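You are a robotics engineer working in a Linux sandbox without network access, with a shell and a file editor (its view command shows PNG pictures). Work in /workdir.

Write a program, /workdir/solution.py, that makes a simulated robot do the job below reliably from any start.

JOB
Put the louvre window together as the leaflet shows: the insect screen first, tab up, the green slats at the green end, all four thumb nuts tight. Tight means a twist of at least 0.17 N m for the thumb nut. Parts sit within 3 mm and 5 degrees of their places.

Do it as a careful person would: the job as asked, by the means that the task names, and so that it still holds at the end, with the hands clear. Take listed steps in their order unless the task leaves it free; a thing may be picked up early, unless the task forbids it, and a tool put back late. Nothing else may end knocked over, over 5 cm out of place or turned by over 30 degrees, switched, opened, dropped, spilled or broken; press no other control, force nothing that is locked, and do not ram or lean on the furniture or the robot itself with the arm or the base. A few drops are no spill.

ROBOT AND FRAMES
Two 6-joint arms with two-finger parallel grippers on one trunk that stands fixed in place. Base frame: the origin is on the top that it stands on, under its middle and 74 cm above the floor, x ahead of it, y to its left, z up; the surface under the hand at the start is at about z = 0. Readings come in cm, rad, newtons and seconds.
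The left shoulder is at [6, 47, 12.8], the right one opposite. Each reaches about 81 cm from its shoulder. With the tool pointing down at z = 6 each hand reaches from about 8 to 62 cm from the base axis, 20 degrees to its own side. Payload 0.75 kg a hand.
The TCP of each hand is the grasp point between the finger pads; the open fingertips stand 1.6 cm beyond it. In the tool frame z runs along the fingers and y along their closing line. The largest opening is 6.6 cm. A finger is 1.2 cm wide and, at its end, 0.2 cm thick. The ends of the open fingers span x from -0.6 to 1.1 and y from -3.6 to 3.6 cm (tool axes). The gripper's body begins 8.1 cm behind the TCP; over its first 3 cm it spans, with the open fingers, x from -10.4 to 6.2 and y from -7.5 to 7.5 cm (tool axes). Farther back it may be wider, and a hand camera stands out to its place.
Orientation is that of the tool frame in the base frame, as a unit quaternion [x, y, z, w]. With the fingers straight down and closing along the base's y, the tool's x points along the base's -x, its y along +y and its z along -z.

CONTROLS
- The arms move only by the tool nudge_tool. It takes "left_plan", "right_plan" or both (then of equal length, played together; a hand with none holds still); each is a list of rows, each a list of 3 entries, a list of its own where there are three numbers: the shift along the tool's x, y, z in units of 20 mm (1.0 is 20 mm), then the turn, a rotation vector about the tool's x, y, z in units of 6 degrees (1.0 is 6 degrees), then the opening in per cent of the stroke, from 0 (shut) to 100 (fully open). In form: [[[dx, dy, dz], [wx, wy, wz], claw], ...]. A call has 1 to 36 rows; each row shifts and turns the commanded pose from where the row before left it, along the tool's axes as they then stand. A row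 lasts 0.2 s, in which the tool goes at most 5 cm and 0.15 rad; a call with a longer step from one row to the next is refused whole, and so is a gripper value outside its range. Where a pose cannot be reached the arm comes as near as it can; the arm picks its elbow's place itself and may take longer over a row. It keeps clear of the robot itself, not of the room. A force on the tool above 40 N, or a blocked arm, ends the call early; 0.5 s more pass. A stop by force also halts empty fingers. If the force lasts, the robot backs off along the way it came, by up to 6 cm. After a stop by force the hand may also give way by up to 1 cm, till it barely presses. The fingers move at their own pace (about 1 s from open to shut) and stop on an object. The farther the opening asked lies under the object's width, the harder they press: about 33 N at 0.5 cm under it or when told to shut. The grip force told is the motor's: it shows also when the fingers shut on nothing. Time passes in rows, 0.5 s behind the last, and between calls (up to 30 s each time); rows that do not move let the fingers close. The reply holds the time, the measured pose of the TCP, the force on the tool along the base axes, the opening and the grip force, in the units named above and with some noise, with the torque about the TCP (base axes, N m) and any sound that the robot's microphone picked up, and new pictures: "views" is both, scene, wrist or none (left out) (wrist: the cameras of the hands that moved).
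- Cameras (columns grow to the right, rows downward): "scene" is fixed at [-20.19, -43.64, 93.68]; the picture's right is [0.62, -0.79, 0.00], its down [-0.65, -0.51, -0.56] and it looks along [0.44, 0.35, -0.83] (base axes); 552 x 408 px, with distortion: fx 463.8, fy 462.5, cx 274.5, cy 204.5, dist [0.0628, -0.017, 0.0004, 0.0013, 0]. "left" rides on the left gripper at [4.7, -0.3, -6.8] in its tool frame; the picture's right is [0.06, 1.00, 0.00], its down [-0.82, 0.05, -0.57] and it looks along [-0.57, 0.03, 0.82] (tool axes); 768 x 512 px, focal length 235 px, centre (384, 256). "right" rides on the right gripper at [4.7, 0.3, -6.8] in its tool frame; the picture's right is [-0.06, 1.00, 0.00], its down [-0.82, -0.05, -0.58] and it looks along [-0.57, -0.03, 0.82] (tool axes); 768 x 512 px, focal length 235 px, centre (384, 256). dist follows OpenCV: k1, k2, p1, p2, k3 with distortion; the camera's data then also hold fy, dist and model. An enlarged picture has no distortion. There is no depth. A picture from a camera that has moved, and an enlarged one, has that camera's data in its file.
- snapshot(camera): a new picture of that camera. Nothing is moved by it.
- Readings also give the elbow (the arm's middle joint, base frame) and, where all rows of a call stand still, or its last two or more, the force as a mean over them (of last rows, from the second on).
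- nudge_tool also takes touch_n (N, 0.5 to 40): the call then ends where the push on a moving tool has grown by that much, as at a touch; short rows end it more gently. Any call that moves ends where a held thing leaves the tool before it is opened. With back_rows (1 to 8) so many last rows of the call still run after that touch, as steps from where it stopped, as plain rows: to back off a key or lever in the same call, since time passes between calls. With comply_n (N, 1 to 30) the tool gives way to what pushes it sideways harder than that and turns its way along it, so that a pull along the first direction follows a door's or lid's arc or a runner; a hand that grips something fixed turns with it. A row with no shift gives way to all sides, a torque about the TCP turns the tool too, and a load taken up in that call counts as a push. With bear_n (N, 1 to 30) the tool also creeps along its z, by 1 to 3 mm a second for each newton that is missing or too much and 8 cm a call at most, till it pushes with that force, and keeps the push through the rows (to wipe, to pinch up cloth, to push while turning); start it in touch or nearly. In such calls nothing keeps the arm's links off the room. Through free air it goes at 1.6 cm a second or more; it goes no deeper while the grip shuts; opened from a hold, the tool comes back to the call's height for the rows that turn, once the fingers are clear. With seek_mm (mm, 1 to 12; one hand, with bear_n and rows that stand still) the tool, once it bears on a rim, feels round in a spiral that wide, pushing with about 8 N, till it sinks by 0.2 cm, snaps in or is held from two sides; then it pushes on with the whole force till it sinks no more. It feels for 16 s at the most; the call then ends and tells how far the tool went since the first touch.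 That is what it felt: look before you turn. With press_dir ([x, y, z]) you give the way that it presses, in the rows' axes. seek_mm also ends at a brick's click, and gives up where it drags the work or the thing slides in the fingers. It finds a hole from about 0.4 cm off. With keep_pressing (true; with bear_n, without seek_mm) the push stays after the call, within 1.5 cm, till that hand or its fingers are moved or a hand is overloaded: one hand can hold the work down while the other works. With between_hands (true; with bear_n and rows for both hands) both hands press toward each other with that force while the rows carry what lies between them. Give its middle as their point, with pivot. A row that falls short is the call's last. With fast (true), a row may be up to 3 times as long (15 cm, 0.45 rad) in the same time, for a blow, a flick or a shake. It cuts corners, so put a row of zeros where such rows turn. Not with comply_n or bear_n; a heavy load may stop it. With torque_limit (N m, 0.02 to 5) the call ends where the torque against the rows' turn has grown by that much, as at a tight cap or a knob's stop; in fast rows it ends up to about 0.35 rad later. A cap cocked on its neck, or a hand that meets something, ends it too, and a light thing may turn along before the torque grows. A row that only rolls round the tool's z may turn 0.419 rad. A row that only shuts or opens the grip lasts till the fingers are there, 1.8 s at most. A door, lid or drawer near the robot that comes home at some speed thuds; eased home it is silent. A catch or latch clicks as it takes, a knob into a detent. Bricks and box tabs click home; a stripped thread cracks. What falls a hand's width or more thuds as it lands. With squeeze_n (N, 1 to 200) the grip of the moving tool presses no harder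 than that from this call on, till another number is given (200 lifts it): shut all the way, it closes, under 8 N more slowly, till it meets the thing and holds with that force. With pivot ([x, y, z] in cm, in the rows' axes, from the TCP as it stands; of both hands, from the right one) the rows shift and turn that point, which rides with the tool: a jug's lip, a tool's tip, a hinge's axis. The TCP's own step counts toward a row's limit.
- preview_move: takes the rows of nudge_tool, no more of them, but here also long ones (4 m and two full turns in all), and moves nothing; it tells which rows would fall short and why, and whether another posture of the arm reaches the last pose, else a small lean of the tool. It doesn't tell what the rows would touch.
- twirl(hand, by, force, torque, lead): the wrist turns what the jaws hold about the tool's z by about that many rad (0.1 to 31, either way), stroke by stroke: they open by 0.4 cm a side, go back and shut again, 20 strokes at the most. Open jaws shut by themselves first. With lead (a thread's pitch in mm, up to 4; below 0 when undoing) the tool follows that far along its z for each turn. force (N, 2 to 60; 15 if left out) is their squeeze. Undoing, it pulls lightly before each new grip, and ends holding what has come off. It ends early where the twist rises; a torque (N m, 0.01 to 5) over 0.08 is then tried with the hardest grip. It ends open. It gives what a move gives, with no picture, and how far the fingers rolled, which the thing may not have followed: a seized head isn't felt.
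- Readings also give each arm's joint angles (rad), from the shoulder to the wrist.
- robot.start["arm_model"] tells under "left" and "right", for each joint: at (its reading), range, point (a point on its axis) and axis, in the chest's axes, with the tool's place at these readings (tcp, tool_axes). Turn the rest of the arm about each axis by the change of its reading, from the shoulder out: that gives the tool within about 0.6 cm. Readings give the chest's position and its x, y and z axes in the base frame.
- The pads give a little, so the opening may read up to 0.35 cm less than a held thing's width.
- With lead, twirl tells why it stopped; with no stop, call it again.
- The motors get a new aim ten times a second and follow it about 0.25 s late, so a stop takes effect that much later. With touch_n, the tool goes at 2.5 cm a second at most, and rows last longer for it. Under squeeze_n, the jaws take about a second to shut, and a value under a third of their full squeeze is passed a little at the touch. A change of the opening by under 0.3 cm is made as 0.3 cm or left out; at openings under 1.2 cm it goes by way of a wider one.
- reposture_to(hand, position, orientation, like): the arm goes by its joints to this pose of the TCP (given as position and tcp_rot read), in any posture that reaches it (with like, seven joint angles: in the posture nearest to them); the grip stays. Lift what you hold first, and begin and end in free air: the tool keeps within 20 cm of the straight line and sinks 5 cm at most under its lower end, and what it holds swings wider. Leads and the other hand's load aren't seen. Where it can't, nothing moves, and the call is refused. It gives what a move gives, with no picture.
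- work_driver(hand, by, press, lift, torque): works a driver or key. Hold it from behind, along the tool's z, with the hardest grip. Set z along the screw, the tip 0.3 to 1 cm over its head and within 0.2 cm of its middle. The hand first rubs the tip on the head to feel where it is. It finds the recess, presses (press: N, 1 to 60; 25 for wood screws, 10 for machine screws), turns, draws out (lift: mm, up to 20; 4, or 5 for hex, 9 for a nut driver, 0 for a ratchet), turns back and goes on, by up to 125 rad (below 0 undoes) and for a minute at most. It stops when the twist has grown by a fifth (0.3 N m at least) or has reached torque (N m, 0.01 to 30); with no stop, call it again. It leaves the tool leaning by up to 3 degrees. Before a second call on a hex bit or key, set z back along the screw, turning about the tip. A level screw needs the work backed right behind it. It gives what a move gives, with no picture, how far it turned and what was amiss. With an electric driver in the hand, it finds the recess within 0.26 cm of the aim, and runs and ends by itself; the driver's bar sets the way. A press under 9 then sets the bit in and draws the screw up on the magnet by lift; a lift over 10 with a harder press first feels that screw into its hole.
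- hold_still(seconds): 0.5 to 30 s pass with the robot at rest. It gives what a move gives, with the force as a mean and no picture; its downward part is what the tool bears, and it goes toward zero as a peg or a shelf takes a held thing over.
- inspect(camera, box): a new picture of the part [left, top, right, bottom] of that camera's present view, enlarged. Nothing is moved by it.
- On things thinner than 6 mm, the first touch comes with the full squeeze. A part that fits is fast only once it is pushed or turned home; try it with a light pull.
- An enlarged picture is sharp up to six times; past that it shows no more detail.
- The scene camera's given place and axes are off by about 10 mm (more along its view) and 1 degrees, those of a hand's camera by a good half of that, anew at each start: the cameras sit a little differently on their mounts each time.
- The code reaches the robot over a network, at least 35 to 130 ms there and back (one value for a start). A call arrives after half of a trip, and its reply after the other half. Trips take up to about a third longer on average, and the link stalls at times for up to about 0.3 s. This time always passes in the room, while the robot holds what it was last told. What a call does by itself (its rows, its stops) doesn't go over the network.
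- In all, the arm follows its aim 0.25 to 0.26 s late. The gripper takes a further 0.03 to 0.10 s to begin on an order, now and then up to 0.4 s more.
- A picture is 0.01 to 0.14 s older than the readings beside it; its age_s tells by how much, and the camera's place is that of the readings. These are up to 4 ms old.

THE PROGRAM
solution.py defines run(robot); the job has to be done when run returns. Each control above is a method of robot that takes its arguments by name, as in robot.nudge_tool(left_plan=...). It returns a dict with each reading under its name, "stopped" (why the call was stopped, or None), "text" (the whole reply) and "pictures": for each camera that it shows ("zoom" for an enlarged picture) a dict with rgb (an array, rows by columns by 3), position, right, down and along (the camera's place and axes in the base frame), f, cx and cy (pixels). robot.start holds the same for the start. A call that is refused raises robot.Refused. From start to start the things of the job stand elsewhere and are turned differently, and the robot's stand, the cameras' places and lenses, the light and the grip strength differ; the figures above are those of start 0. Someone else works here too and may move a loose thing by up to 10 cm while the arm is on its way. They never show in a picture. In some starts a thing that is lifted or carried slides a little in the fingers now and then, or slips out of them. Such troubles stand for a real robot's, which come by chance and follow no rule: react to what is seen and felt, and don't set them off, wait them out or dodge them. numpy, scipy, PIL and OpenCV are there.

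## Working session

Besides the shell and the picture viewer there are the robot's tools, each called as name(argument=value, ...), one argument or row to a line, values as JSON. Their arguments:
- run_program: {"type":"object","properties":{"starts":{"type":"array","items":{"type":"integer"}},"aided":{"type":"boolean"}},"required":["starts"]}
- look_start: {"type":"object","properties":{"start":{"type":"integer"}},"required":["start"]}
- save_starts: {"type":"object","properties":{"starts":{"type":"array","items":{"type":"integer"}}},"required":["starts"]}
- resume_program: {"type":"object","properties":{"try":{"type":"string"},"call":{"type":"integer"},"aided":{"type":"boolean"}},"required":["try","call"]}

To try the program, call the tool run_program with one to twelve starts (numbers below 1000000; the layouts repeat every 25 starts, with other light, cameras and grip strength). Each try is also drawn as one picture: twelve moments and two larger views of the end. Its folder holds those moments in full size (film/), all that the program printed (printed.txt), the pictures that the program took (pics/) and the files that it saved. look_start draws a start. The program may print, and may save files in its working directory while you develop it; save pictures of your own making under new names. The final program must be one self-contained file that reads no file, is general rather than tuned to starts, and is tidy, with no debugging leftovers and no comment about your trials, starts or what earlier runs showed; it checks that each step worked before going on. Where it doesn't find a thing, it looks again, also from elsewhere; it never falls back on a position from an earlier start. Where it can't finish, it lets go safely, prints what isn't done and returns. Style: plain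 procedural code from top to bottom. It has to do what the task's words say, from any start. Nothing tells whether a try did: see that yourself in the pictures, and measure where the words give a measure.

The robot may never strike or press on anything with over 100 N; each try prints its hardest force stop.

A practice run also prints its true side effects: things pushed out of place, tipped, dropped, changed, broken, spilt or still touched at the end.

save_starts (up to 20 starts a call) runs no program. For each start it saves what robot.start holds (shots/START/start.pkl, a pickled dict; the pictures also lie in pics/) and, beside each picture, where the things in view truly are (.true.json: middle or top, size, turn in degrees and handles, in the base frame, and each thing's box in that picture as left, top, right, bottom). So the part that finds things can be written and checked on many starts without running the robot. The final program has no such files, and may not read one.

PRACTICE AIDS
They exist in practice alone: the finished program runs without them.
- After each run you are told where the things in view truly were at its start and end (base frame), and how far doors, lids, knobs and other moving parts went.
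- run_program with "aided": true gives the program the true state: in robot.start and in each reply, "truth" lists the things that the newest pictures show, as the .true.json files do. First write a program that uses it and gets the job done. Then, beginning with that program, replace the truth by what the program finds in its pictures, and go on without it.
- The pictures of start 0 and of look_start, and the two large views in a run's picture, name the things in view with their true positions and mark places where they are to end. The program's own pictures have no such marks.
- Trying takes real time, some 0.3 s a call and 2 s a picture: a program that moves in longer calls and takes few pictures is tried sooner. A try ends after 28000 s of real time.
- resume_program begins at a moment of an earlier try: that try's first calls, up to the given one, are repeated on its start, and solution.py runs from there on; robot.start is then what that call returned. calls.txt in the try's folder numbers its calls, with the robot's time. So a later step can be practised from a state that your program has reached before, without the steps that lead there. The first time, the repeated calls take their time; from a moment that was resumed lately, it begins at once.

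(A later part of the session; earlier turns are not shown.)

View /workdir/v/last.jpg

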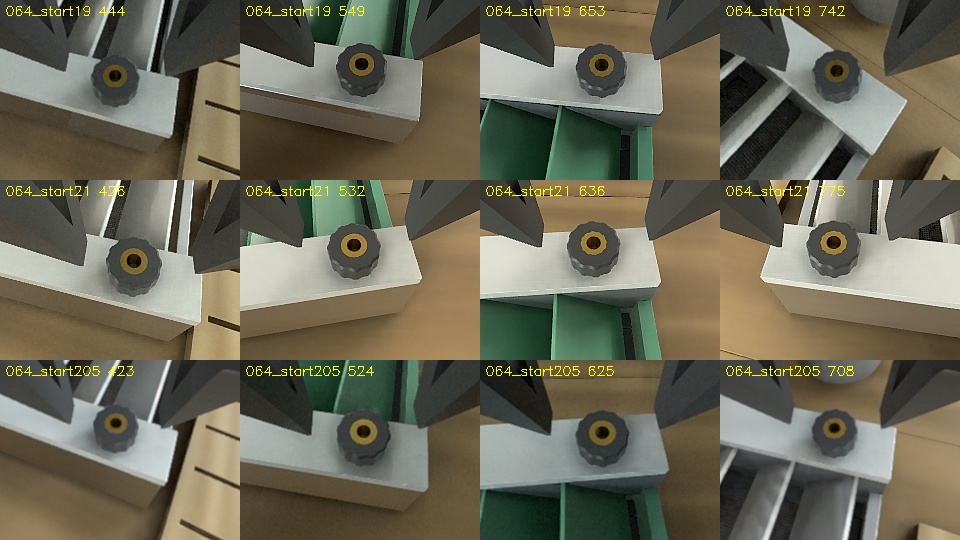

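run_program(
  starts=[15,40,65,90,115,42,43,44,46,47,48,71],
)

```text
start 15: the program ran to its end; ended at 597 s after 248 calls; force stops 0; side effects: none; picture: runs/065_start15/film.png
truly, at the start (base frame, cm): louvre frame middle [32.4, -13.3, 4.4], turned -89.0 degrees; insect screen middle [35.4, -34.2, 1.0], turned -88.0 degrees; white slat middle [22.2, 11.1, 3.3], turned -87.0 degrees; white slat middle [30.6, 11.5, 3.3], turned -87.0 degrees; white slat middle [34.8, 11.8, 3.3], turned -87.0 degrees; white slat middle [43.2, 12.2, 3.3], turned -87.0 degrees; green slat middle [26.4, 11.3, 3.3], turned -87.0 degrees; green slat middle [39.0, 12.0, 3.3], turned -87.0 degrees; cover strip middle [31.3, -47.3, 1.6], turned -89.0 degrees; cover strip middle [31.4, -53.5, 1.6], turned -89.0 degrees; thumb nut middle [12.2, 28.2, 0.8], turned 116.0 degrees; thumb nut middle [21.8, 29.6, 0.8], turned -43.0 degrees; thumb nut middle [31.7, 27.7, 0.8], turned -63.0 degrees; slat board middle [32.7, 11.7, 0.9], turned -87.0 degrees; leaflet middle [63.3, -26.2, 13.3], turned -97.0 degrees; corroded impeller middle [26.0, 38.0, 1.2], turned -70.0 degrees
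truly, at the end (base frame, cm): louvre frame middle [24.8, -14.7, 4.4], turned -179.0 degrees; insect screen middle [24.9, -14.8, 1.5], turned -179.0 degrees; white slat middle [22.3, 11.1, 3.3], turned -87.0 degrees; white slat middle [30.6, 11.5, 3.3], turned -87.0 degrees; white slat middle [34.8, 11.8, 3.3], turned -87.0 degrees; white slat middle [43.2, 12.2, 3.3], turned -87.0 degrees; green slat middle [26.7, 10.9, 4.6], turned -87.0 degrees; green slat middle [39.0, 12.0, 3.3], turned -87.0 degrees; cover strip middle [31.3, -47.3, 1.6], turned -89.0 degrees; cover strip middle [31.4, -53.5, 1.6], turned -89.0 degrees; thumb nut middle [12.2, 28.2, 0.8], turned 116.0 degrees; thumb nut middle [21.8, 29.6, 0.8], turned -43.0 degrees; thumb nut middle [31.7, 27.7, 0.8], turned -63.0 degrees; thumb nut middle [57.0, 28.8, 0.8], turned -72.0 degrees; cover nut middle [27.7, 52.3, 16.7], turned -90.0 degrees; corroded impeller middle [26.0, 38.0, 1.2], turned -70.0 degrees
Stopped, as the left hand cannot reach [ 22.6 -23.2   6.4]. Not done: the slats, the cover strips, the thumb nuts.
twists [] entered 8 gripped 3 started 0 |  115  263.2 NOTE retry the left hand cannot reach [ 22.7 -23.2   6.4] ;  138  320.4 NOTE retry the left hand cannot reach [ 22.7 -23.2   6.4] ;  161  377.7 NOTE retry the left hand cannot reach [ 22.7 -23.2   6.4] ;  184  434.9 NOTE retry the left hand cannot reach [ 22.6 -23.3   6.3] ;  208  494.7 NOTE retry the left hand cannot reach [ 22.6 -23.2   6.4] ;  230  549.5 NOTE retry the left hand cannot reach [ 22.6 -23.2   6.4] ;  230  549.5 FAILED the left hand cannot reach [ 22.6 -23.2   6.4]

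start 40: the program ran to its end; ended at 1501 s after 726 calls; force stops 0; side effects: none; picture: runs/065_start40/film.png
truly, at the start (base frame, cm): louvre frame middle [32.4, -13.3, 4.4], turned -89.0 degrees; insect screen middle [35.4, -34.2, 1.0], turned -88.0 degrees; white slat middle [22.2, 11.1, 3.3], turned -87.0 degrees; white slat middle [30.6, 11.5, 3.3], turned -87.0 degrees; white slat middle [34.8, 11.8, 3.3], turned -87.0 degrees; white slat middle [43.2, 12.2, 3.3], turned -87.0 degrees; green slat middle [26.4, 11.3, 3.3], turned -87.0 degrees; green slat middle [39.0, 12.0, 3.3], turned -87.0 degrees; cover strip middle [31.3, -47.3, 1.6], turned -89.0 degrees; cover strip middle [31.4, -53.5, 1.6], turned -89.0 degrees; thumb nut middle [12.2, 28.2, 0.8], turned 116.0 degrees; thumb nut middle [21.8, 29.6, 0.8], turned -43.0 degrees; thumb nut middle [31.7, 27.7, 0.8], turned -63.0 degrees; slat board middle [32.7, 11.7, 0.9], turned -87.0 degrees; leaflet middle [63.3, -26.2, 13.3], turned -97.0 degrees; corroded impeller middle [26.0, 38.0, 1.2], turned -70.0 degrees
truly, at the end (base frame, cm): louvre frame middle [24.9, -14.8, 4.4], turned -176.0 degrees; insect screen middle [25.0, -14.9, 1.5], turned -176.0 degrees; white slat middle [24.9, -16.7, 4.8], turned 4.0 degrees; white slat middle [24.7, -12.8, 4.8], turned 4.0 degrees; white slat middle [24.4, -8.9, 4.8], turned 4.0 degrees; white slat middle [24.2, -5.1, 4.8], turned 4.0 degrees; green slat middle [25.4, -24.5, 4.8], turned 4.0 degrees; green slat middle [25.2, -20.6, 4.8], turned 4.0 degrees; cover strip middle [34.3, -14.2, 7.6], turned 4.0 degrees; cover strip middle [15.4, -15.4, 7.6], turned 4.0 degrees; thumb nut middle [14.8, -5.4, 8.8], turned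 80.0 degrees; thumb nut middle [16.0, -25.4, 8.8], turned -95.0 degrees; thumb nut middle [33.7, -4.3, 8.8], turned -127.0 degrees; cover nut middle [27.7, 52.3, 16.7], turned -90.0 degrees; corroded impeller middle [26.0, 38.0, 1.2], turned -70.0 degrees; pump cover middle [24.0, 57.0, 16.6], turned -90.0 degrees
A thumb nut is tight, at 0.33 N m.
A thumb nut is tight, at 0.43 N m.
A thumb nut is tight, at 0.35 N m.
A thumb nut is tight, at 0.39 N m.
The louvre window is together.
twists ['0.33', '0.43', '0.35', '0.39'] entered 10 gripped 18 started 4 |  310  641.6 NOTE pass at -7.20 ;  417  861.2 NOTE pass at -7.20 ;  519 1072.3 NOTE take again nut False (0.65 0.01) ;  528 1086.7 NOTE pass at -7.20 ;  637 1310.5 NOTE pass at -7.20

start 65: the program ran to its end; ended at 1635 s after 786 calls; force stops 0; side effects: none; picture: runs/065_start65/film.png
truly, at the start (base frame, cm): louvre frame middle [32.4, -13.3, 4.4], turned -89.0 degrees; insect screen middle [35.4, -34.2, 1.0], turned -88.0 degrees; white slat middle [22.2, 11.1, 3.3], turned -87.0 degrees; white slat middle [30.6, 11.5, 3.3], turned -87.0 degrees; white slat middle [34.8, 11.8, 3.3], turned -87.0 degrees; white slat middle [43.2, 12.2, 3.3], turned -87.0 degrees; green slat middle [26.4, 11.3, 3.3], turned -87.0 degrees; green slat middle [39.0, 12.0, 3.3], turned -87.0 degrees; cover strip middle [31.3, -47.3, 1.6], turned -89.0 degrees; cover strip middle [31.4, -53.5, 1.6], turned -89.0 degrees; thumb nut middle [12.2, 28.2, 0.8], turned 116.0 degrees; thumb nut middle [21.8, 29.6, 0.8], turned -43.0 degrees; thumb nut middle [31.7, 27.7, 0.8], turned -63.0 degrees; thumb nut middle [57.0, 28.8, 0.8], turned -72.0 degrees; slat board middle [32.7, 11.7, 0.9], turned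 -87.0 degrees; leaflet middle [63.3, -26.2, 13.3], turned -97.0 degrees
truly, at the end (base frame, cm): louvre frame middle [24.6, -15.0, 4.4], turned -178.0 degrees; insect screen middle [24.8, -15.1, 1.5], turned -178.0 degrees; white slat middle [24.7, -16.9, 4.8], turned 2.0 degrees; white slat middle [24.7, -13.0, 4.8], turned 2.0 degrees; white slat middle [24.5, -9.1, 4.8], turned 2.0 degrees; white slat middle [24.3, -5.2, 4.8], turned 2.0 degrees; green slat middle [25.0, -24.7, 4.8], turned 2.0 degrees; green slat middle [24.9, -20.8, 4.8], turned 2.0 degrees; cover strip middle [15.2, -15.2, 7.6], turned 2.0 degrees; cover strip middle [34.2, -14.5, 7.6], turned 2.0 degrees; thumb nut middle [14.8, -5.3, 8.8], turned 84.0 degrees; thumb nut middle [15.5, -25.3, 8.8], turned -92.0 degrees; thumb nut middle [33.8, -4.7, 8.8], turned -132.0 degrees; corroded impeller middle [26.0, 38.0, 1.2], turned -70.0 degrees; pump cover middle [24.0, 57.0, 16.6], turned -90.0 degrees; cover nut middle [19.6, 57.0, 16.7], turned -90.0 degrees
A thumb nut is tight, at 0.30 N m.
A thumb nut is tight, at 0.31 N m.
A thumb nut is tight, at 0.31 N m.
A thumb nut is tight, at 0.33 N m.
The louvre window is together.
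twists ['0.30', '0.31', '0.31', '0.33'] entered 14 gripped 18 started 4 |  114  255.3 NOTE retry the left hand cannot reach [ 22.9 -23.1   6.1] ;  137  311.2 NOTE retry the left hand cannot reach [ 22.9 -23.2   6. ] ;  159  364.6 NOTE retry the left hand cannot reach [ 22.9 -23.2   6.1] ;  381  804.0 NOTE pass at -7.20 ;  482 1009.7 NOTE pass at -7.20 ;  588 1225.7 NOTE pass at -7.20 ;  694 1443.0 NOTE pass at -7.20

start 90: the program ran to its end; ended at 611 s after 257 calls; force stops 0; side effects: none; picture: runs/065_start90/film.png
truly, at the start (base frame, cm): louvre frame middle [32.4, -13.3, 4.4], turned -89.0 degrees; insect screen middle [35.4, -34.2, 1.0], turned -88.0 degrees; white slat middle [22.2, 11.1, 3.3], turned -87.0 degrees; white slat middle [30.6, 11.5, 3.3], turned -87.0 degrees; white slat middle [34.8, 11.8, 3.3], turned -87.0 degrees; white slat middle [43.2, 12.2, 3.3], turned -87.0 degrees; green slat middle [26.4, 11.3, 3.3], turned -87.0 degrees; green slat middle [39.0, 12.0, 3.3], turned -87.0 degrees; cover strip middle [31.3, -47.3, 1.6], turned -89.0 degrees; cover strip middle [31.4, -53.5, 1.6], turned -89.0 degrees; thumb nut middle [12.2, 28.2, 0.8], turned 116.0 degrees; thumb nut middle [21.8, 29.6, 0.8], turned -43.0 degrees; thumb nut middle [31.7, 27.7, 0.8], turned -63.0 degrees; thumb nut middle [57.0, 28.8, 0.8], turned -72.0 degrees; slat board middle [32.7, 11.7, 0.9], turned -87.0 degrees; corroded impeller middle [26.0, 38.0, 1.2], turned -70.0 degrees
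truly, at the end (base frame, cm): louvre frame middle [24.9, -14.5, 4.4], turned 180.0 degrees; insect screen middle [25.1, -14.7, 1.5], turned 180.0 degrees; white slat middle [22.2, 11.1, 3.3], turned -87.0 degrees; white slat middle [30.6, 11.5, 3.3], turned -87.0 degrees; white slat middle [34.8, 11.8, 3.3], turned -87.0 degrees; white slat middle [43.2, 12.3, 3.3], turned -87.0 degrees; green slat middle [26.4, 11.4, 3.3], turned -87.0 degrees; green slat middle [39.0, 12.0, 3.3], turned -87.0 degrees; cover strip middle [31.3, -47.3, 1.6], turned -89.0 degrees; cover strip middle [31.4, -53.5, 1.6], turned -89.0 degrees; thumb nut middle [12.2, 28.2, 0.8], turned 116.0 degrees; thumb nut middle [21.8, 29.6, 0.8], turned -43.0 degrees; thumb nut middle [31.7, 27.7, 0.8], turned -63.0 degrees; thumb nut middle [57.0, 28.8, 0.8], turned -72.0 degrees; cover nut middle [27.7, 52.3, 16.7], turned -90.0 degrees; corroded impeller middle [26.0, 38.0, 1.2], turned -70.0 degrees
Stopped, as the left hand cannot reach [ 22.8 -21.3   8.3]. Not done: the slats, the cover strips, the thumb nuts.
twists [] entered 11 gripped 3 started 0 |  113  253.2 NOTE retry the left hand cannot reach [ 22.7 -23.    6.4] ;  136  310.7 NOTE retry the left hand cannot reach [ 22.6 -23.1   6.3] ;  161  371.6 NOTE slid slat [0.33 -0.01 0.31] [0.13 -6.40 -0.26] ;  169  386.6 NOTE retry the left hand cannot reach [ 22.8 -21.3   9.7] ;  193  447.9 NOTE retry the left hand cannot reach [ 22.9 -21.3   8.4] ;  216  505.6 NOTE retry the left hand cannot reach [ 22.8 -21.3   8.4] ;  238  560.4 NOTE retry the left hand cannot reach [ 22.8 -21.3   8.3] ;  238  560.4 FAILED the left hand cannot reach [ 22.8 -21.3   8.3]

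start 115: the program ran to its end; ended at 1737 s after 849 calls; force stops 0; side effects: none; picture: runs/065_start115/film.png
truly, at the start (base frame, cm): louvre frame middle [32.4, -13.3, 4.4], turned -89.0 degrees; insect screen middle [35.4, -34.2, 1.0], turned -88.0 degrees; white slat middle [22.2, 11.1, 3.3], turned -87.0 degrees; white slat middle [30.6, 11.5, 3.3], turned -87.0 degrees; white slat middle [34.8, 11.8, 3.3], turned -87.0 degrees; white slat middle [43.2, 12.3, 3.3], turned -87.0 degrees; green slat middle [26.4, 11.3, 3.3], turned -87.0 degrees; green slat middle [39.0, 12.0, 3.3], turned -87.0 degrees; cover strip middle [31.3, -47.3, 1.6], turned -89.0 degrees; cover strip middle [31.4, -53.5, 1.6], turned -89.0 degrees; thumb nut middle [12.2, 28.2, 0.8], turned 116.0 degrees; thumb nut middle [21.8, 29.6, 0.8], turned -43.0 degrees; thumb nut middle [31.7, 27.7, 0.8], turned -63.0 degrees; thumb nut middle [57.0, 28.9, 0.8], turned -72.0 degrees; slat board middle [32.7, 11.7, 0.9], turned -87.0 degrees; leaflet middle [63.3, -26.2, 13.3], turned -97.0 degrees
truly, at the end (base frame, cm): louvre frame middle [24.8, -13.0, 4.4], turned -175.0 degrees; insect screen middle [24.9, -13.0, 1.5], turned -175.0 degrees; white slat middle [24.9, -14.9, 4.8], turned 5.0 degrees; white slat middle [24.6, -11.0, 4.8], turned 5.0 degrees; white slat middle [24.2, -7.1, 4.8], turned 5.0 degrees; white slat middle [24.0, -3.3, 4.8], turned 5.0 degrees; green slat middle [25.7, -22.7, 4.8], turned 5.0 degrees; green slat middle [25.2, -18.8, 4.8], turned 5.0 degrees; cover strip middle [34.3, -12.1, 7.6], turned 5.0 degrees; cover strip middle [15.4, -13.8, 7.6], turned 5.0 degrees; thumb nut middle [14.4, -3.9, 8.8], turned 86.0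 degrees; thumb nut middle [16.3, -23.8, 8.8], turned -93.0 degrees; thumb nut middle [33.3, -2.2, 8.8], turned -118.0 degrees; thumb nut middle [35.2, -22.1, 8.8], turned -153.0 degrees; cover nut middle [27.7, 52.3, 16.7], turned -90.0 degrees; corroded impeller middle [26.0, 38.0, 1.2], turned -70.0 degrees
A thumb nut is tight, at 0.32 N m.
A thumb nut is tight, at 0.31 N m.
A thumb nut is tight, at 0.32 N m.
A thumb nut is tight, at 0.35 N m.
The louvre window is together.
twists ['0.32', '0.31', '0.32', '0.35'] entered 10 gripped 22 started 4 |   53  131.5 NOTE retry the screen is no longer where it was ;   69  161.7 NOTE located screen (0.86 450) [29.92 -33.87 0.04] [-0.07 0.27 1.92] ;  113  254.9 NOTE retry the frame could not be turned ;  136  296.9 NOTE retry the frame could not be turned ;  159  338.1 NOTE retry the frame could not be turned ;  182  379.2 NOTE retry the frame could not be turned ;  422  859.9 NOTE pass at -7.20 ;  518 1060.6 NOTE pass at -7.20 ;  617 1269.2 NOTE pass at -7.20 ;  743 1521.5 NOTE pass at -7.20

start 42: the program ran to its end; ended at 1499 s after 689 calls; force stops 0; side effects: none; picture: runs/065_start42/film.png
truly, at the start (base frame, cm): louvre frame middle [37.8, -3.5, 4.4], turned -90.0 degrees; insect screen middle [34.5, -26.5, 1.0], turned -84.0 degrees; white slat middle [15.4, 19.9, 3.3], turned -88.0 degrees; white slat middle [23.7, 20.3, 3.3], turned -88.0 degrees; white slat middle [27.9, 20.5, 3.3], turned -88.0 degrees; white slat middle [36.3, 20.8, 3.3], turned -88.0 degrees; green slat middle [19.6, 20.1, 3.3], turned -88.0 degrees; green slat middle [32.1, 20.6, 3.3], turned -88.0 degrees; cover strip middle [29.9, -41.3, 1.6], turned -85.0 degrees; cover strip middle [30.4, -47.5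, 1.6], turned -85.0 degrees; thumb nut middle [33.4, 40.8, 0.8], turned -74.0 degrees; thumb nut middle [22.9, 37.6, 0.8], turned -100.0 degrees; thumb nut middle [46.0, 30.5, 0.8], turned -74.0 degrees; thumb nut middle [43.7, 23.5, 0.8], turned -82.0 degrees; slat board middle [25.8, 20.4, 0.9], turned -88.0 degrees; leaflet middle [64.5, -13.4, 13.3], turned -85.0 degrees
truly, at the end (base frame, cm): louvre frame middle [25.3, -4.5, 4.4], turned -173.0 degrees; insect screen middle [25.4, -4.6, 1.5], turned -173.0 degrees; white slat middle [25.5, -6.4, 4.8], turned 7.0 degrees; white slat middle [25.0, -2.5, 4.8], turned 7.0 degrees; white slat middle [24.5, 1.4, 4.8], turned 7.0 degrees; white slat middle [24.0, 5.2, 4.8], turned 7.0 degrees; green slat middle [26.5, -14.1, 4.8], turned 7.0 degrees; green slat middle [25.9, -10.2, 4.8], turned 7.0 degrees; cover strip middle [34.7, -3.4, 7.6], turned 7.0 degrees; cover strip middle [15.9, -5.6, 7.6], turned 7.0 degrees; thumb nut middle [17.1, -15.6, 8.8], turned -158.0 degrees; thumb nut middle [33.5, 6.6, 8.8], turned -177.0 degrees; thumb nut middle [36.0, -13.2, 8.8], turned -153.0 degrees; thumb nut middle [14.6, 4.3, 8.8], turned -154.0 degrees; strip rest middle [30.2, -44.4, 0.6], turned -85.0 degrees; corroded impeller middle [26.0, 48.0, 1.2], turned -70.0 degrees
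A thumb nut is tight, at 0.33 N m.
A thumb nut is tight, at 0.32 N m.
A thumb nut is tight, at 0.36 N m.
A thumb nut is tight, at 0.31 N m.
The louvre window is together.
twists ['0.33', '0.32', '0.36', '0.31'] entered 10 gripped 16 started 5 |  405  876.8 NOTE pass at -4 ;  512 1112.1 NOTE pass at -4

start 43: the program ran to its end; ended at 1502 s after 708 calls; force stops 0; side effects: none; picture: runs/065_start43/film.png
truly, at the start (base frame, cm): louvre frame middle [34.8, -3.2, 4.4], turned -90.0 degrees; insect screen middle [38.4, -25.3, 1.0], turned -91.0 degrees; white slat middle [18.5, 20.5, 3.3], turned -91.0 degrees; white slat middle [26.9, 20.4, 3.3], turned -91.0 degrees; white slat middle [31.1, 20.3, 3.3], turned -91.0 degrees; white slat middle [39.5, 20.2, 3.3], turned -91.0 degrees; green slat middle [22.7, 20.4, 3.3], turned -91.0 degrees; green slat middle [35.3, 20.3, 3.3], turned -91.0 degrees; cover strip middle [30.1, -37.5, 1.6], turned -86.0 degrees; cover strip middle [30.5, -43.6, 1.6], turned -86.0 degrees; thumb nut middle [8.9, 29.1, 0.8], turned 0.0 degrees; thumb nut middle [16.6, 35.4, 0.8], turned -79.0 degrees; thumb nut middle [23.8, 38.7, 0.8], turned -84.0 degrees; thumb nut middle [51.6, 27.7, 0.8], turned -75.0 degrees; slat board middle [29.0, 20.4, 0.9], turned -91.0 degrees; leaflet middle [63.9, -16.5, 13.3], turned -95.0 degrees
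truly, at the end (base frame, cm): louvre frame middle [24.1, -5.7, 4.4], turned -180.0 degrees; insect screen middle [24.3, -5.7, 1.5], turned -180.0 degrees; white slat middle [24.2, -7.6, 4.8], turned 0.0 degrees; white slat middle [24.2, -3.7, 4.8], turned 0.0 degrees; white slat middle [24.1, 0.2, 4.8], turned 0.0 degrees; white slat middle [24.2, 4.1, 4.8], turned 0.0 degrees; green slat middle [24.2, -15.4, 4.8], turned 0.0 degrees; green slat middle [24.2, -11.5, 4.8], turned 0.0 degrees; cover strip middle [14.6, -5.8, 7.6], turned 0.0 degrees; cover strip middle [33.5, -5.6, 7.6], turned 0.0 degrees; thumb nut middle [14.6, 4.3, 8.8], turned -37.0 degrees; thumb nut middle [14.7, -15.7, 8.8], turned -162.0 degrees; thumb nut middle [33.6, 4.4, 8.8], turned 174.0 degrees; thumb nut middle [33.7, -15.6, 8.8], turned -157.0 degrees; strip rest middle [30.3, -40.6, 0.6], turned -86.0 degrees; corroded impeller middle [26.0, 48.0, 1.2], turned -70.0 degrees
A thumb nut is tight, at 0.34 N m.
A thumb nut is tight, at 0.34 N m.
A thumb nut is tight, at 0.36 N m.
A thumb nut is tight, at 0.40 N m.
The louvre window is together.
twists ['0.34', '0.34', '0.36', '0.40'] entered 10 gripped 16 started 4 |  110  254.6 NOTE slid slat [-0.39 0.01 -1.30] [-0.02 4.09 0.05] ;  183  403.5 NOTE slid slat [-0.39 0.02 -1.27] [0.22 3.73 0.18] ;  401  852.9 NOTE retry the nut is no longer where it was ;  425  895.1 NOTE pass at -4 ;  527 1113.1 NOTE pass at -4

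start 44: the program ran to its end; ended at 1473 s after 697 calls; force stops 0; side effects: none; picture: runs/065_start44/film.png
truly, at the start (base frame, cm): louvre frame middle [33.2, -3.4, 4.4], turned -87.0 degrees; insect screen middle [32.3, -26.2, 1.0], turned -88.0 degrees; white slat middle [14.1, 21.1, 3.3], turned -92.0 degrees; white slat middle [22.5, 20.8, 3.3], turned -92.0 degrees; white slat middle [26.7, 20.7, 3.3], turned -92.0 degrees; white slat middle [35.1, 20.5, 3.3], turned -92.0 degrees; green slat middle [18.3, 21.0, 3.3], turned -92.0 degrees; green slat middle [30.9, 20.6, 3.3], turned -92.0 degrees; cover strip middle [35.8, -39.4, 1.6], turned -92.0 degrees; cover strip middle [35.6, -45.6, 1.6], turned -92.0 degrees; thumb nut middle [20.6, 39.1, 0.8], turned 103.0 degrees; thumb nut middle [25.4, 35.1, 0.8], turned -98.0 degrees; thumb nut middle [30.2, 36.8, 0.8], turned -119.0 degrees; thumb nut middle [48.6, 42.2, 0.8], turned -172.0 degrees; slat board middle [24.6, 20.8, 0.9], turned -92.0 degrees; leaflet middle [61.3, -11.6, 13.3], turned -88.0 degrees
truly, at the end (base frame, cm): louvre frame middle [24.7, -5.3, 4.4], turned -179.0 degrees; insect screen middle [24.8, -5.4, 1.5], turned -179.0 degrees; white slat middle [24.7, -7.3, 4.8], turned 1.0 degrees; white slat middle [24.7, -3.4, 4.8], turned 1.0 degrees; white slat middle [24.6, 0.5, 4.8], turned 1.0 degrees; white slat middle [24.6, 4.4, 4.8], turned 1.0 degrees; green slat middle [24.9, -15.1, 4.8], turned 1.0 degrees; green slat middle [24.8, -11.2, 4.8], turned 1.0 degrees; cover strip middle [15.2, -5.5, 7.6], turned 1.0 degrees; cover strip middle [34.2, -5.1, 7.6], turned 1.0 degrees; thumb nut middle [34.3, -15.2, 8.8], turned 20.0 degrees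; thumb nut middle [34.1, 4.8, 8.8], turned -174.0 degrees; thumb nut middle [15.3, -15.4, 8.8], turned 156.0 degrees; thumb nut middle [15.1, 4.6, 8.8], turned 76.0 degrees; corroded impeller middle [26.0, 48.0, 1.2], turned -70.0 degrees; strip rest middle [35.7, -42.5, 0.6], turned -92.0 degrees
A thumb nut is tight, at 0.35 N m.
A thumb nut is tight, at 0.31 N m.
A thumb nut is tight, at 0.42 N m.
A thumb nut is tight, at 0.37 N m.
The louvre window is together.
twists ['0.35', '0.31', '0.42', '0.37'] entered 10 gripped 17 started 4 |  399  846.2 NOTE pass at -4 ;  497 1049.3 NOTE pass at -4 ;  602 1267.5 STOP left stopped in row 23 (left hand): the held thing left the tool; the commanded pos ;  603 1273.2 NOTE lost nut [25.88 16.96 13.60] from [48.54 42.48 0.05] ;  603 1273.2 NOTE retry the nut slipped out of the fingers

start 46: the program ran to its end; ended at 1522 s after 733 calls; force stops 0; side effects: none; picture: runs/065_start46/film.png
truly, at the start (base frame, cm): louvre frame middle [32.3, -8.5, 4.4], turned -87.0 degrees; insect screen middle [34.8, -30.4, 1.0], turned -93.0 degrees; white slat middle [19.9, 15.7, 3.3], turned -89.0 degrees; white slat middle [28.3, 15.8, 3.3], turned -89.0 degrees; white slat middle [32.5, 15.9, 3.3], turned -89.0 degrees; white slat middle [40.9, 15.9, 3.3], turned -89.0 degrees; green slat middle [24.1, 15.8, 3.3], turned -89.0 degrees; green slat middle [36.7, 15.9, 3.3], turned -89.0 degrees; cover strip middle [33.1, -44.6, 1.6], turned -97.0 degrees; cover strip middle [32.4, -50.7, 1.6], turned -97.0 degrees; thumb nut middle [15.5, 37.7, 0.8], turned 156.0 degrees; thumb nut middle [24.3, 29.6, 0.8], turned -28.0 degrees; thumb nut middle [34.6, 33.8, 0.8], turned -65.0 degrees; thumb nut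 middle [48.6, 35.5, 0.8], turned -71.0 degrees; slat board middle [30.4, 15.8, 0.9], turned -89.0 degrees; leaflet middle [64.0, -22.3, 13.3], turned -78.0 degrees
truly, at the end (base frame, cm): louvre frame middle [24.4, -7.9, 4.4], turned -174.0 degrees; insect screen middle [24.5, -7.8, 1.5], turned -174.0 degrees; white slat middle [24.6, -9.8, 4.8], turned 6.0 degrees; white slat middle [24.3, -5.9, 4.8], turned 6.0 degrees; white slat middle [23.8, -2.0, 4.8], turned 6.0 degrees; white slat middle [23.4, 1.9, 4.8], turned 6.0 degrees; green slat middle [25.4, -17.5, 4.8], turned 6.0 degrees; green slat middle [25.1, -13.6, 4.8], turned 6.0 degrees; cover strip middle [33.9, -6.8, 7.6], turned 6.0 degrees; cover strip middle [15.0, -8.8, 7.6], turned 6.0 degrees; thumb nut middle [14.0, 1.1, 8.8], turned 148.0 degrees; thumb nut middle [16.0, -18.8, 8.8], turned -65.0 degrees; thumb nut middle [32.9, 3.1, 8.8], turned -145.0 degrees; thumb nut middle [34.9, -16.8, 8.8], turned -161.0 degrees; cover nut middle [27.7, 57.3, 16.7], turned -90.0 degrees; corroded impeller middle [26.0, 43.0, 1.2], turned -70.0 degrees
A thumb nut is tight, at 0.32 N m.
A thumb nut is tight, at 0.30 N m.
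A thumb nut is tight, at 0.41 N m.
A thumb nut is tight, at 0.34 N m.
The louvre window is together.
twists ['0.32', '0.30', '0.41', '0.34'] entered 10 gripped 18 started 4 |   92  211.0 NOTE retry the frame could not be turned ;  421  874.3 NOTE pass at -4 ;  525 1089.3 NOTE pass at -4 ;  636 1315.3 NOTE to the board [16.65 37.15] -8.00 0

start 47: the program ran to its end; ended at 1491 s after 736 calls; force stops 0; side effects: none; picture: runs/065_start47/film.png
truly, at the start (base frame, cm): louvre frame middle [31.7, -3.4, 4.4], turned 89.0 degrees; insect screen middle [34.4, -28.5, 1.0], turned -91.0 degrees; white slat middle [13.5, 20.8, 3.3], turned -87.0 degrees; white slat middle [21.9, 21.1, 3.3], turned -87.0 degrees; white slat middle [26.1, 21.3, 3.3], turned -87.0 degrees; white slat middle [34.5, 21.7, 3.3], turned -87.0 degrees; green slat middle [17.7, 20.9, 3.3], turned -87.0 degrees; green slat middle [30.3, 21.5, 3.3], turned -87.0 degrees; cover strip middle [38.6, -42.2, 1.6], turned -97.0 degrees; cover strip middle [37.9, -48.4, 1.6], turned -97.0 degrees; thumb nut middle [22.9, 39.3, 0.8], turned -10.0 degrees; thumb nut middle [32.3, 40.9, 0.8], turned -96.0 degrees; thumb nut middle [27.6, 39.3, 0.8], turned -113.0 degrees; thumb nut middle [54.1, 36.4, 0.8], turned -131.0 degrees; slat board middle [24.0, 21.2, 0.9], turned -87.0 degrees; corroded impeller middle [26.0, 48.0, 1.2], turned -70.0 degrees
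truly, at the end (base frame, cm): louvre frame middle [24.0, -5.1, 4.4], turned 179.0 degrees; insect screen middle [23.9, -5.0, 1.5], turned -1.0 degrees; white slat middle [23.9, -7.0, 4.8], turned -1.0 degrees; white slat middle [23.9, -3.1, 4.8], turned -1.0 degrees; white slat middle [24.1, 0.8, 4.8], turned -1.0 degrees; white slat middle [24.0, 4.7, 4.8], turned -1.0 degrees; green slat middle [23.8, -14.8, 4.8], turned -1.0 degrees; green slat middle [23.9, -10.9, 4.8], turned -1.0 degrees; cover strip middle [33.4, -5.2, 7.6], turned -1.0 degrees; cover strip middle [14.4, -4.9, 7.6], turned -1.0 degrees; thumb nut middle [14.3, -14.9, 8.8], turned -100.0 degrees; thumb nut middle [33.3, -15.2, 8.8], turned 169.0 degrees; thumb nut middle [33.6, 4.8, 8.8], turned 154.0 degrees; thumb nut middle [14.6, 5.1, 8.8], turned 130.0 degrees; corroded impeller middle [26.0, 48.0, 1.2], turned -70.0 degrees; slat board middle [24.0, 21.3, 0.9], turned -87.0 degrees
A thumb nut is tight, at 0.35 N m.
A thumb nut is tight, at 0.28 N m.
A thumb nut is tight, at 0.30 N m.
A thumb nut is tight, at 0.30 N m.
The louvre window is together.
twists ['0.35', '0.28', '0.30', '0.30'] entered 10 gripped 17 started 4 |   94  207.4 NOTE retry the frame could not be turned ;  227  466.5 NOTE slid slat [-0.43 -0.01 -0.50] [-0.23 6.51 0.49] ;  249  508.2 NOTE slid slat [-0.34 0.03 -0.49] [0.15 6.00 0.43] ;  427  865.0 NOTE pass at -4 ;  551 1100.2 NOTE pass at -4

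start 48: the program ran to its end; ended at 1518 s after 744 calls; force stops 0; side effects: none; picture: runs/065_start48/film.png
truly, at the start (base frame, cm): louvre frame middle [37.0, -3.0, 4.4], turned -94.0 degrees; insect screen middle [29.4, -26.0, 1.0], turned -99.0 degrees; white slat middle [12.4, 22.7, 3.3], turned -94.0 degrees; white slat middle [20.8, 22.2, 3.3], turned -94.0 degrees; white slat middle [25.0, 21.9, 3.3], turned -94.0 degrees; white slat middle [33.4, 21.4, 3.3], turned -94.0 degrees; green slat middle [16.6, 22.4, 3.3], turned -94.0 degrees; green slat middle [29.2, 21.6, 3.3], turned -94.0 degrees; cover strip middle [29.6, -40.8, 1.6], turned -82.0 degrees; cover strip middle [30.5, -46.9, 1.6], turned -82.0 degrees; thumb nut middle [17.5, 37.6, 0.8], turned -150.0 degrees; thumb nut middle [39.3, 37.4, 0.8], turned 54.0 degrees; thumb nut middle [23.2, 38.4, 0.8], turned -112.0 degrees; thumb nut middle [38.0, 43.4, 0.8], turned 40.0 degrees; slat board middle [22.9, 22.0, 0.9], turned -94.0 degrees; corroded impeller middle [26.0, 48.0, 1.2], turned -70.0 degrees
truly, at the end (base frame, cm): louvre frame middle [25.1, -2.6, 4.4], turned -177.0 degrees; insect screen middle [25.2, -2.6, 1.5], turned -177.0 degrees; white slat middle [25.2, -4.5, 4.8], turned 3.0 degrees; white slat middle [25.0, -0.6, 4.8], turned 3.0 degrees; white slat middle [24.7, 3.3, 4.8], turned 3.0 degrees; white slat middle [24.5, 7.2, 4.8], turned 3.0 degrees; green slat middle [25.7, -12.3, 4.8], turned 3.0 degrees; green slat middle [25.4, -8.4, 4.8], turned 3.0 degrees; cover strip middle [34.5, -2.0, 7.6], turned 3.0 degrees; cover strip middle [15.6, -3.1, 7.6], turned 3.0 degrees; thumb nut middle [16.1, -13.1, 8.8], turned -156.0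 degrees; thumb nut middle [35.1, -12.1, 8.8], turned -35.0 degrees; thumb nut middle [34.0, 7.9, 8.8], turned 179.0 degrees; thumb nut middle [15.0, 6.8, 8.8], turned -65.0 degrees; strip rest middle [30.0, -43.8, 0.6], turned -82.0 degrees; corroded impeller middle [26.0, 48.0, 1.2], turned -70.0 degrees
A thumb nut is tight, at 0.30 N m.
A thumb nut is tight, at 0.33 N m.
A thumb nut is tight, at 0.36 N m.
A thumb nut is tight, at 0.34 N m.
The louvre window is together.
twists ['0.30', '0.33', '0.36', '0.34'] entered 10 gripped 19 started 4 |   93  205.8 NOTE retry the frame could not be turned ;  221  459.8 STOP left stopped in row 6 (left hand): the held thing left the tool; the commanded pose ;  222  461.5 NOTE lost slat [24.72 23.86 14.73] from [24.42 21.67 0.47] ;  222  461.5 NOTE retry the slat slipped out of the fingers ;  243  503.7 NOTE located slat (0.93 134) [24.48 21.76 3.99] [70.76 -70.01 -75.26] ;  442  902.3 NOTE to the board [17.29 37.35] -8.00 0 ;  464  939.7 NOTE pass at -4 ;  569 1149.7 NOTE pass at -4

start 71: the program ran to its end; ended at 1536 s after 721 calls; force stops 0; side effects: none; picture: runs/065_start71/film.png
truly, at the start (base frame, cm): louvre frame middle [32.3, -8.5, 4.4], turned -87.0 degrees; insect screen middle [34.8, -30.4, 1.0], turned -93.0 degrees; white slat middle [19.9, 15.7, 3.3], turned -89.0 degrees; white slat middle [28.3, 15.8, 3.3], turned -89.0 degrees; white slat middle [32.5, 15.9, 3.3], turned -89.0 degrees; white slat middle [40.9, 15.9, 3.3], turned -89.0 degrees; green slat middle [24.1, 15.8, 3.3], turned -89.0 degrees; green slat middle [36.7, 15.9, 3.3], turned -89.0 degrees; cover strip middle [33.1, -44.6, 1.6], turned -97.0 degrees; cover strip middle [32.4, -50.7, 1.6], turned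 -97.0 degrees; thumb nut middle [15.5, 37.7, 0.8], turned 156.0 degrees; thumb nut middle [24.3, 29.6, 0.8], turned -28.0 degrees; thumb nut middle [34.6, 33.8, 0.8], turned -65.0 degrees; thumb nut middle [48.6, 35.5, 0.8], turned -71.0 degrees; slat board middle [30.4, 15.8, 0.9], turned -89.0 degrees; leaflet middle [64.0, -22.3, 13.3], turned -78.0 degrees
truly, at the end (base frame, cm): louvre frame middle [24.6, -9.6, 4.4], turned -174.0 degrees; insect screen middle [24.7, -9.5, 1.5], turned -174.0 degrees; white slat middle [24.9, -11.5, 4.8], turned 6.0 degrees; white slat middle [24.4, -7.6, 4.8], turned 6.0 degrees; white slat middle [23.9, -3.7, 4.8], turned 6.0 degrees; white slat middle [23.5, 0.2, 4.8], turned 6.0 degrees; green slat middle [25.7, -19.2, 4.8], turned 6.0 degrees; green slat middle [25.3, -15.3, 4.8], turned 6.0 degrees; cover strip middle [34.0, -8.5, 7.6], turned 6.0 degrees; cover strip middle [15.3, -10.6, 7.6], turned 6.0 degrees; thumb nut middle [14.1, -0.7, 8.8], turned 148.0 degrees; thumb nut middle [16.2, -20.5, 8.8], turned -86.0 degrees; thumb nut middle [33.0, 1.4, 8.8], turned -144.0 degrees; thumb nut middle [35.1, -18.5, 8.8], turned -154.0 degrees; cover nut middle [27.7, 57.3, 16.7], turned -90.0 degrees; corroded impeller middle [26.0, 43.0, 1.2], turned -70.0 degrees
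A thumb nut is tight, at 0.33 N m.
A thumb nut is tight, at 0.38 N m.
A thumb nut is tight, at 0.30 N m.
A thumb nut is tight, at 0.39 N m.
The louvre window is together.
twists ['0.33', '0.38', '0.30', '0.39'] entered 10 gripped 18 started 5 |  396  848.0 NOTE pass at -4 ;  497 1061.2 NOTE pass at -4 ;  604 1288.0 NOTE to the board [16.62 37.13] -8.00 0 ;  627 1330.4 NOTE pass at -4
```

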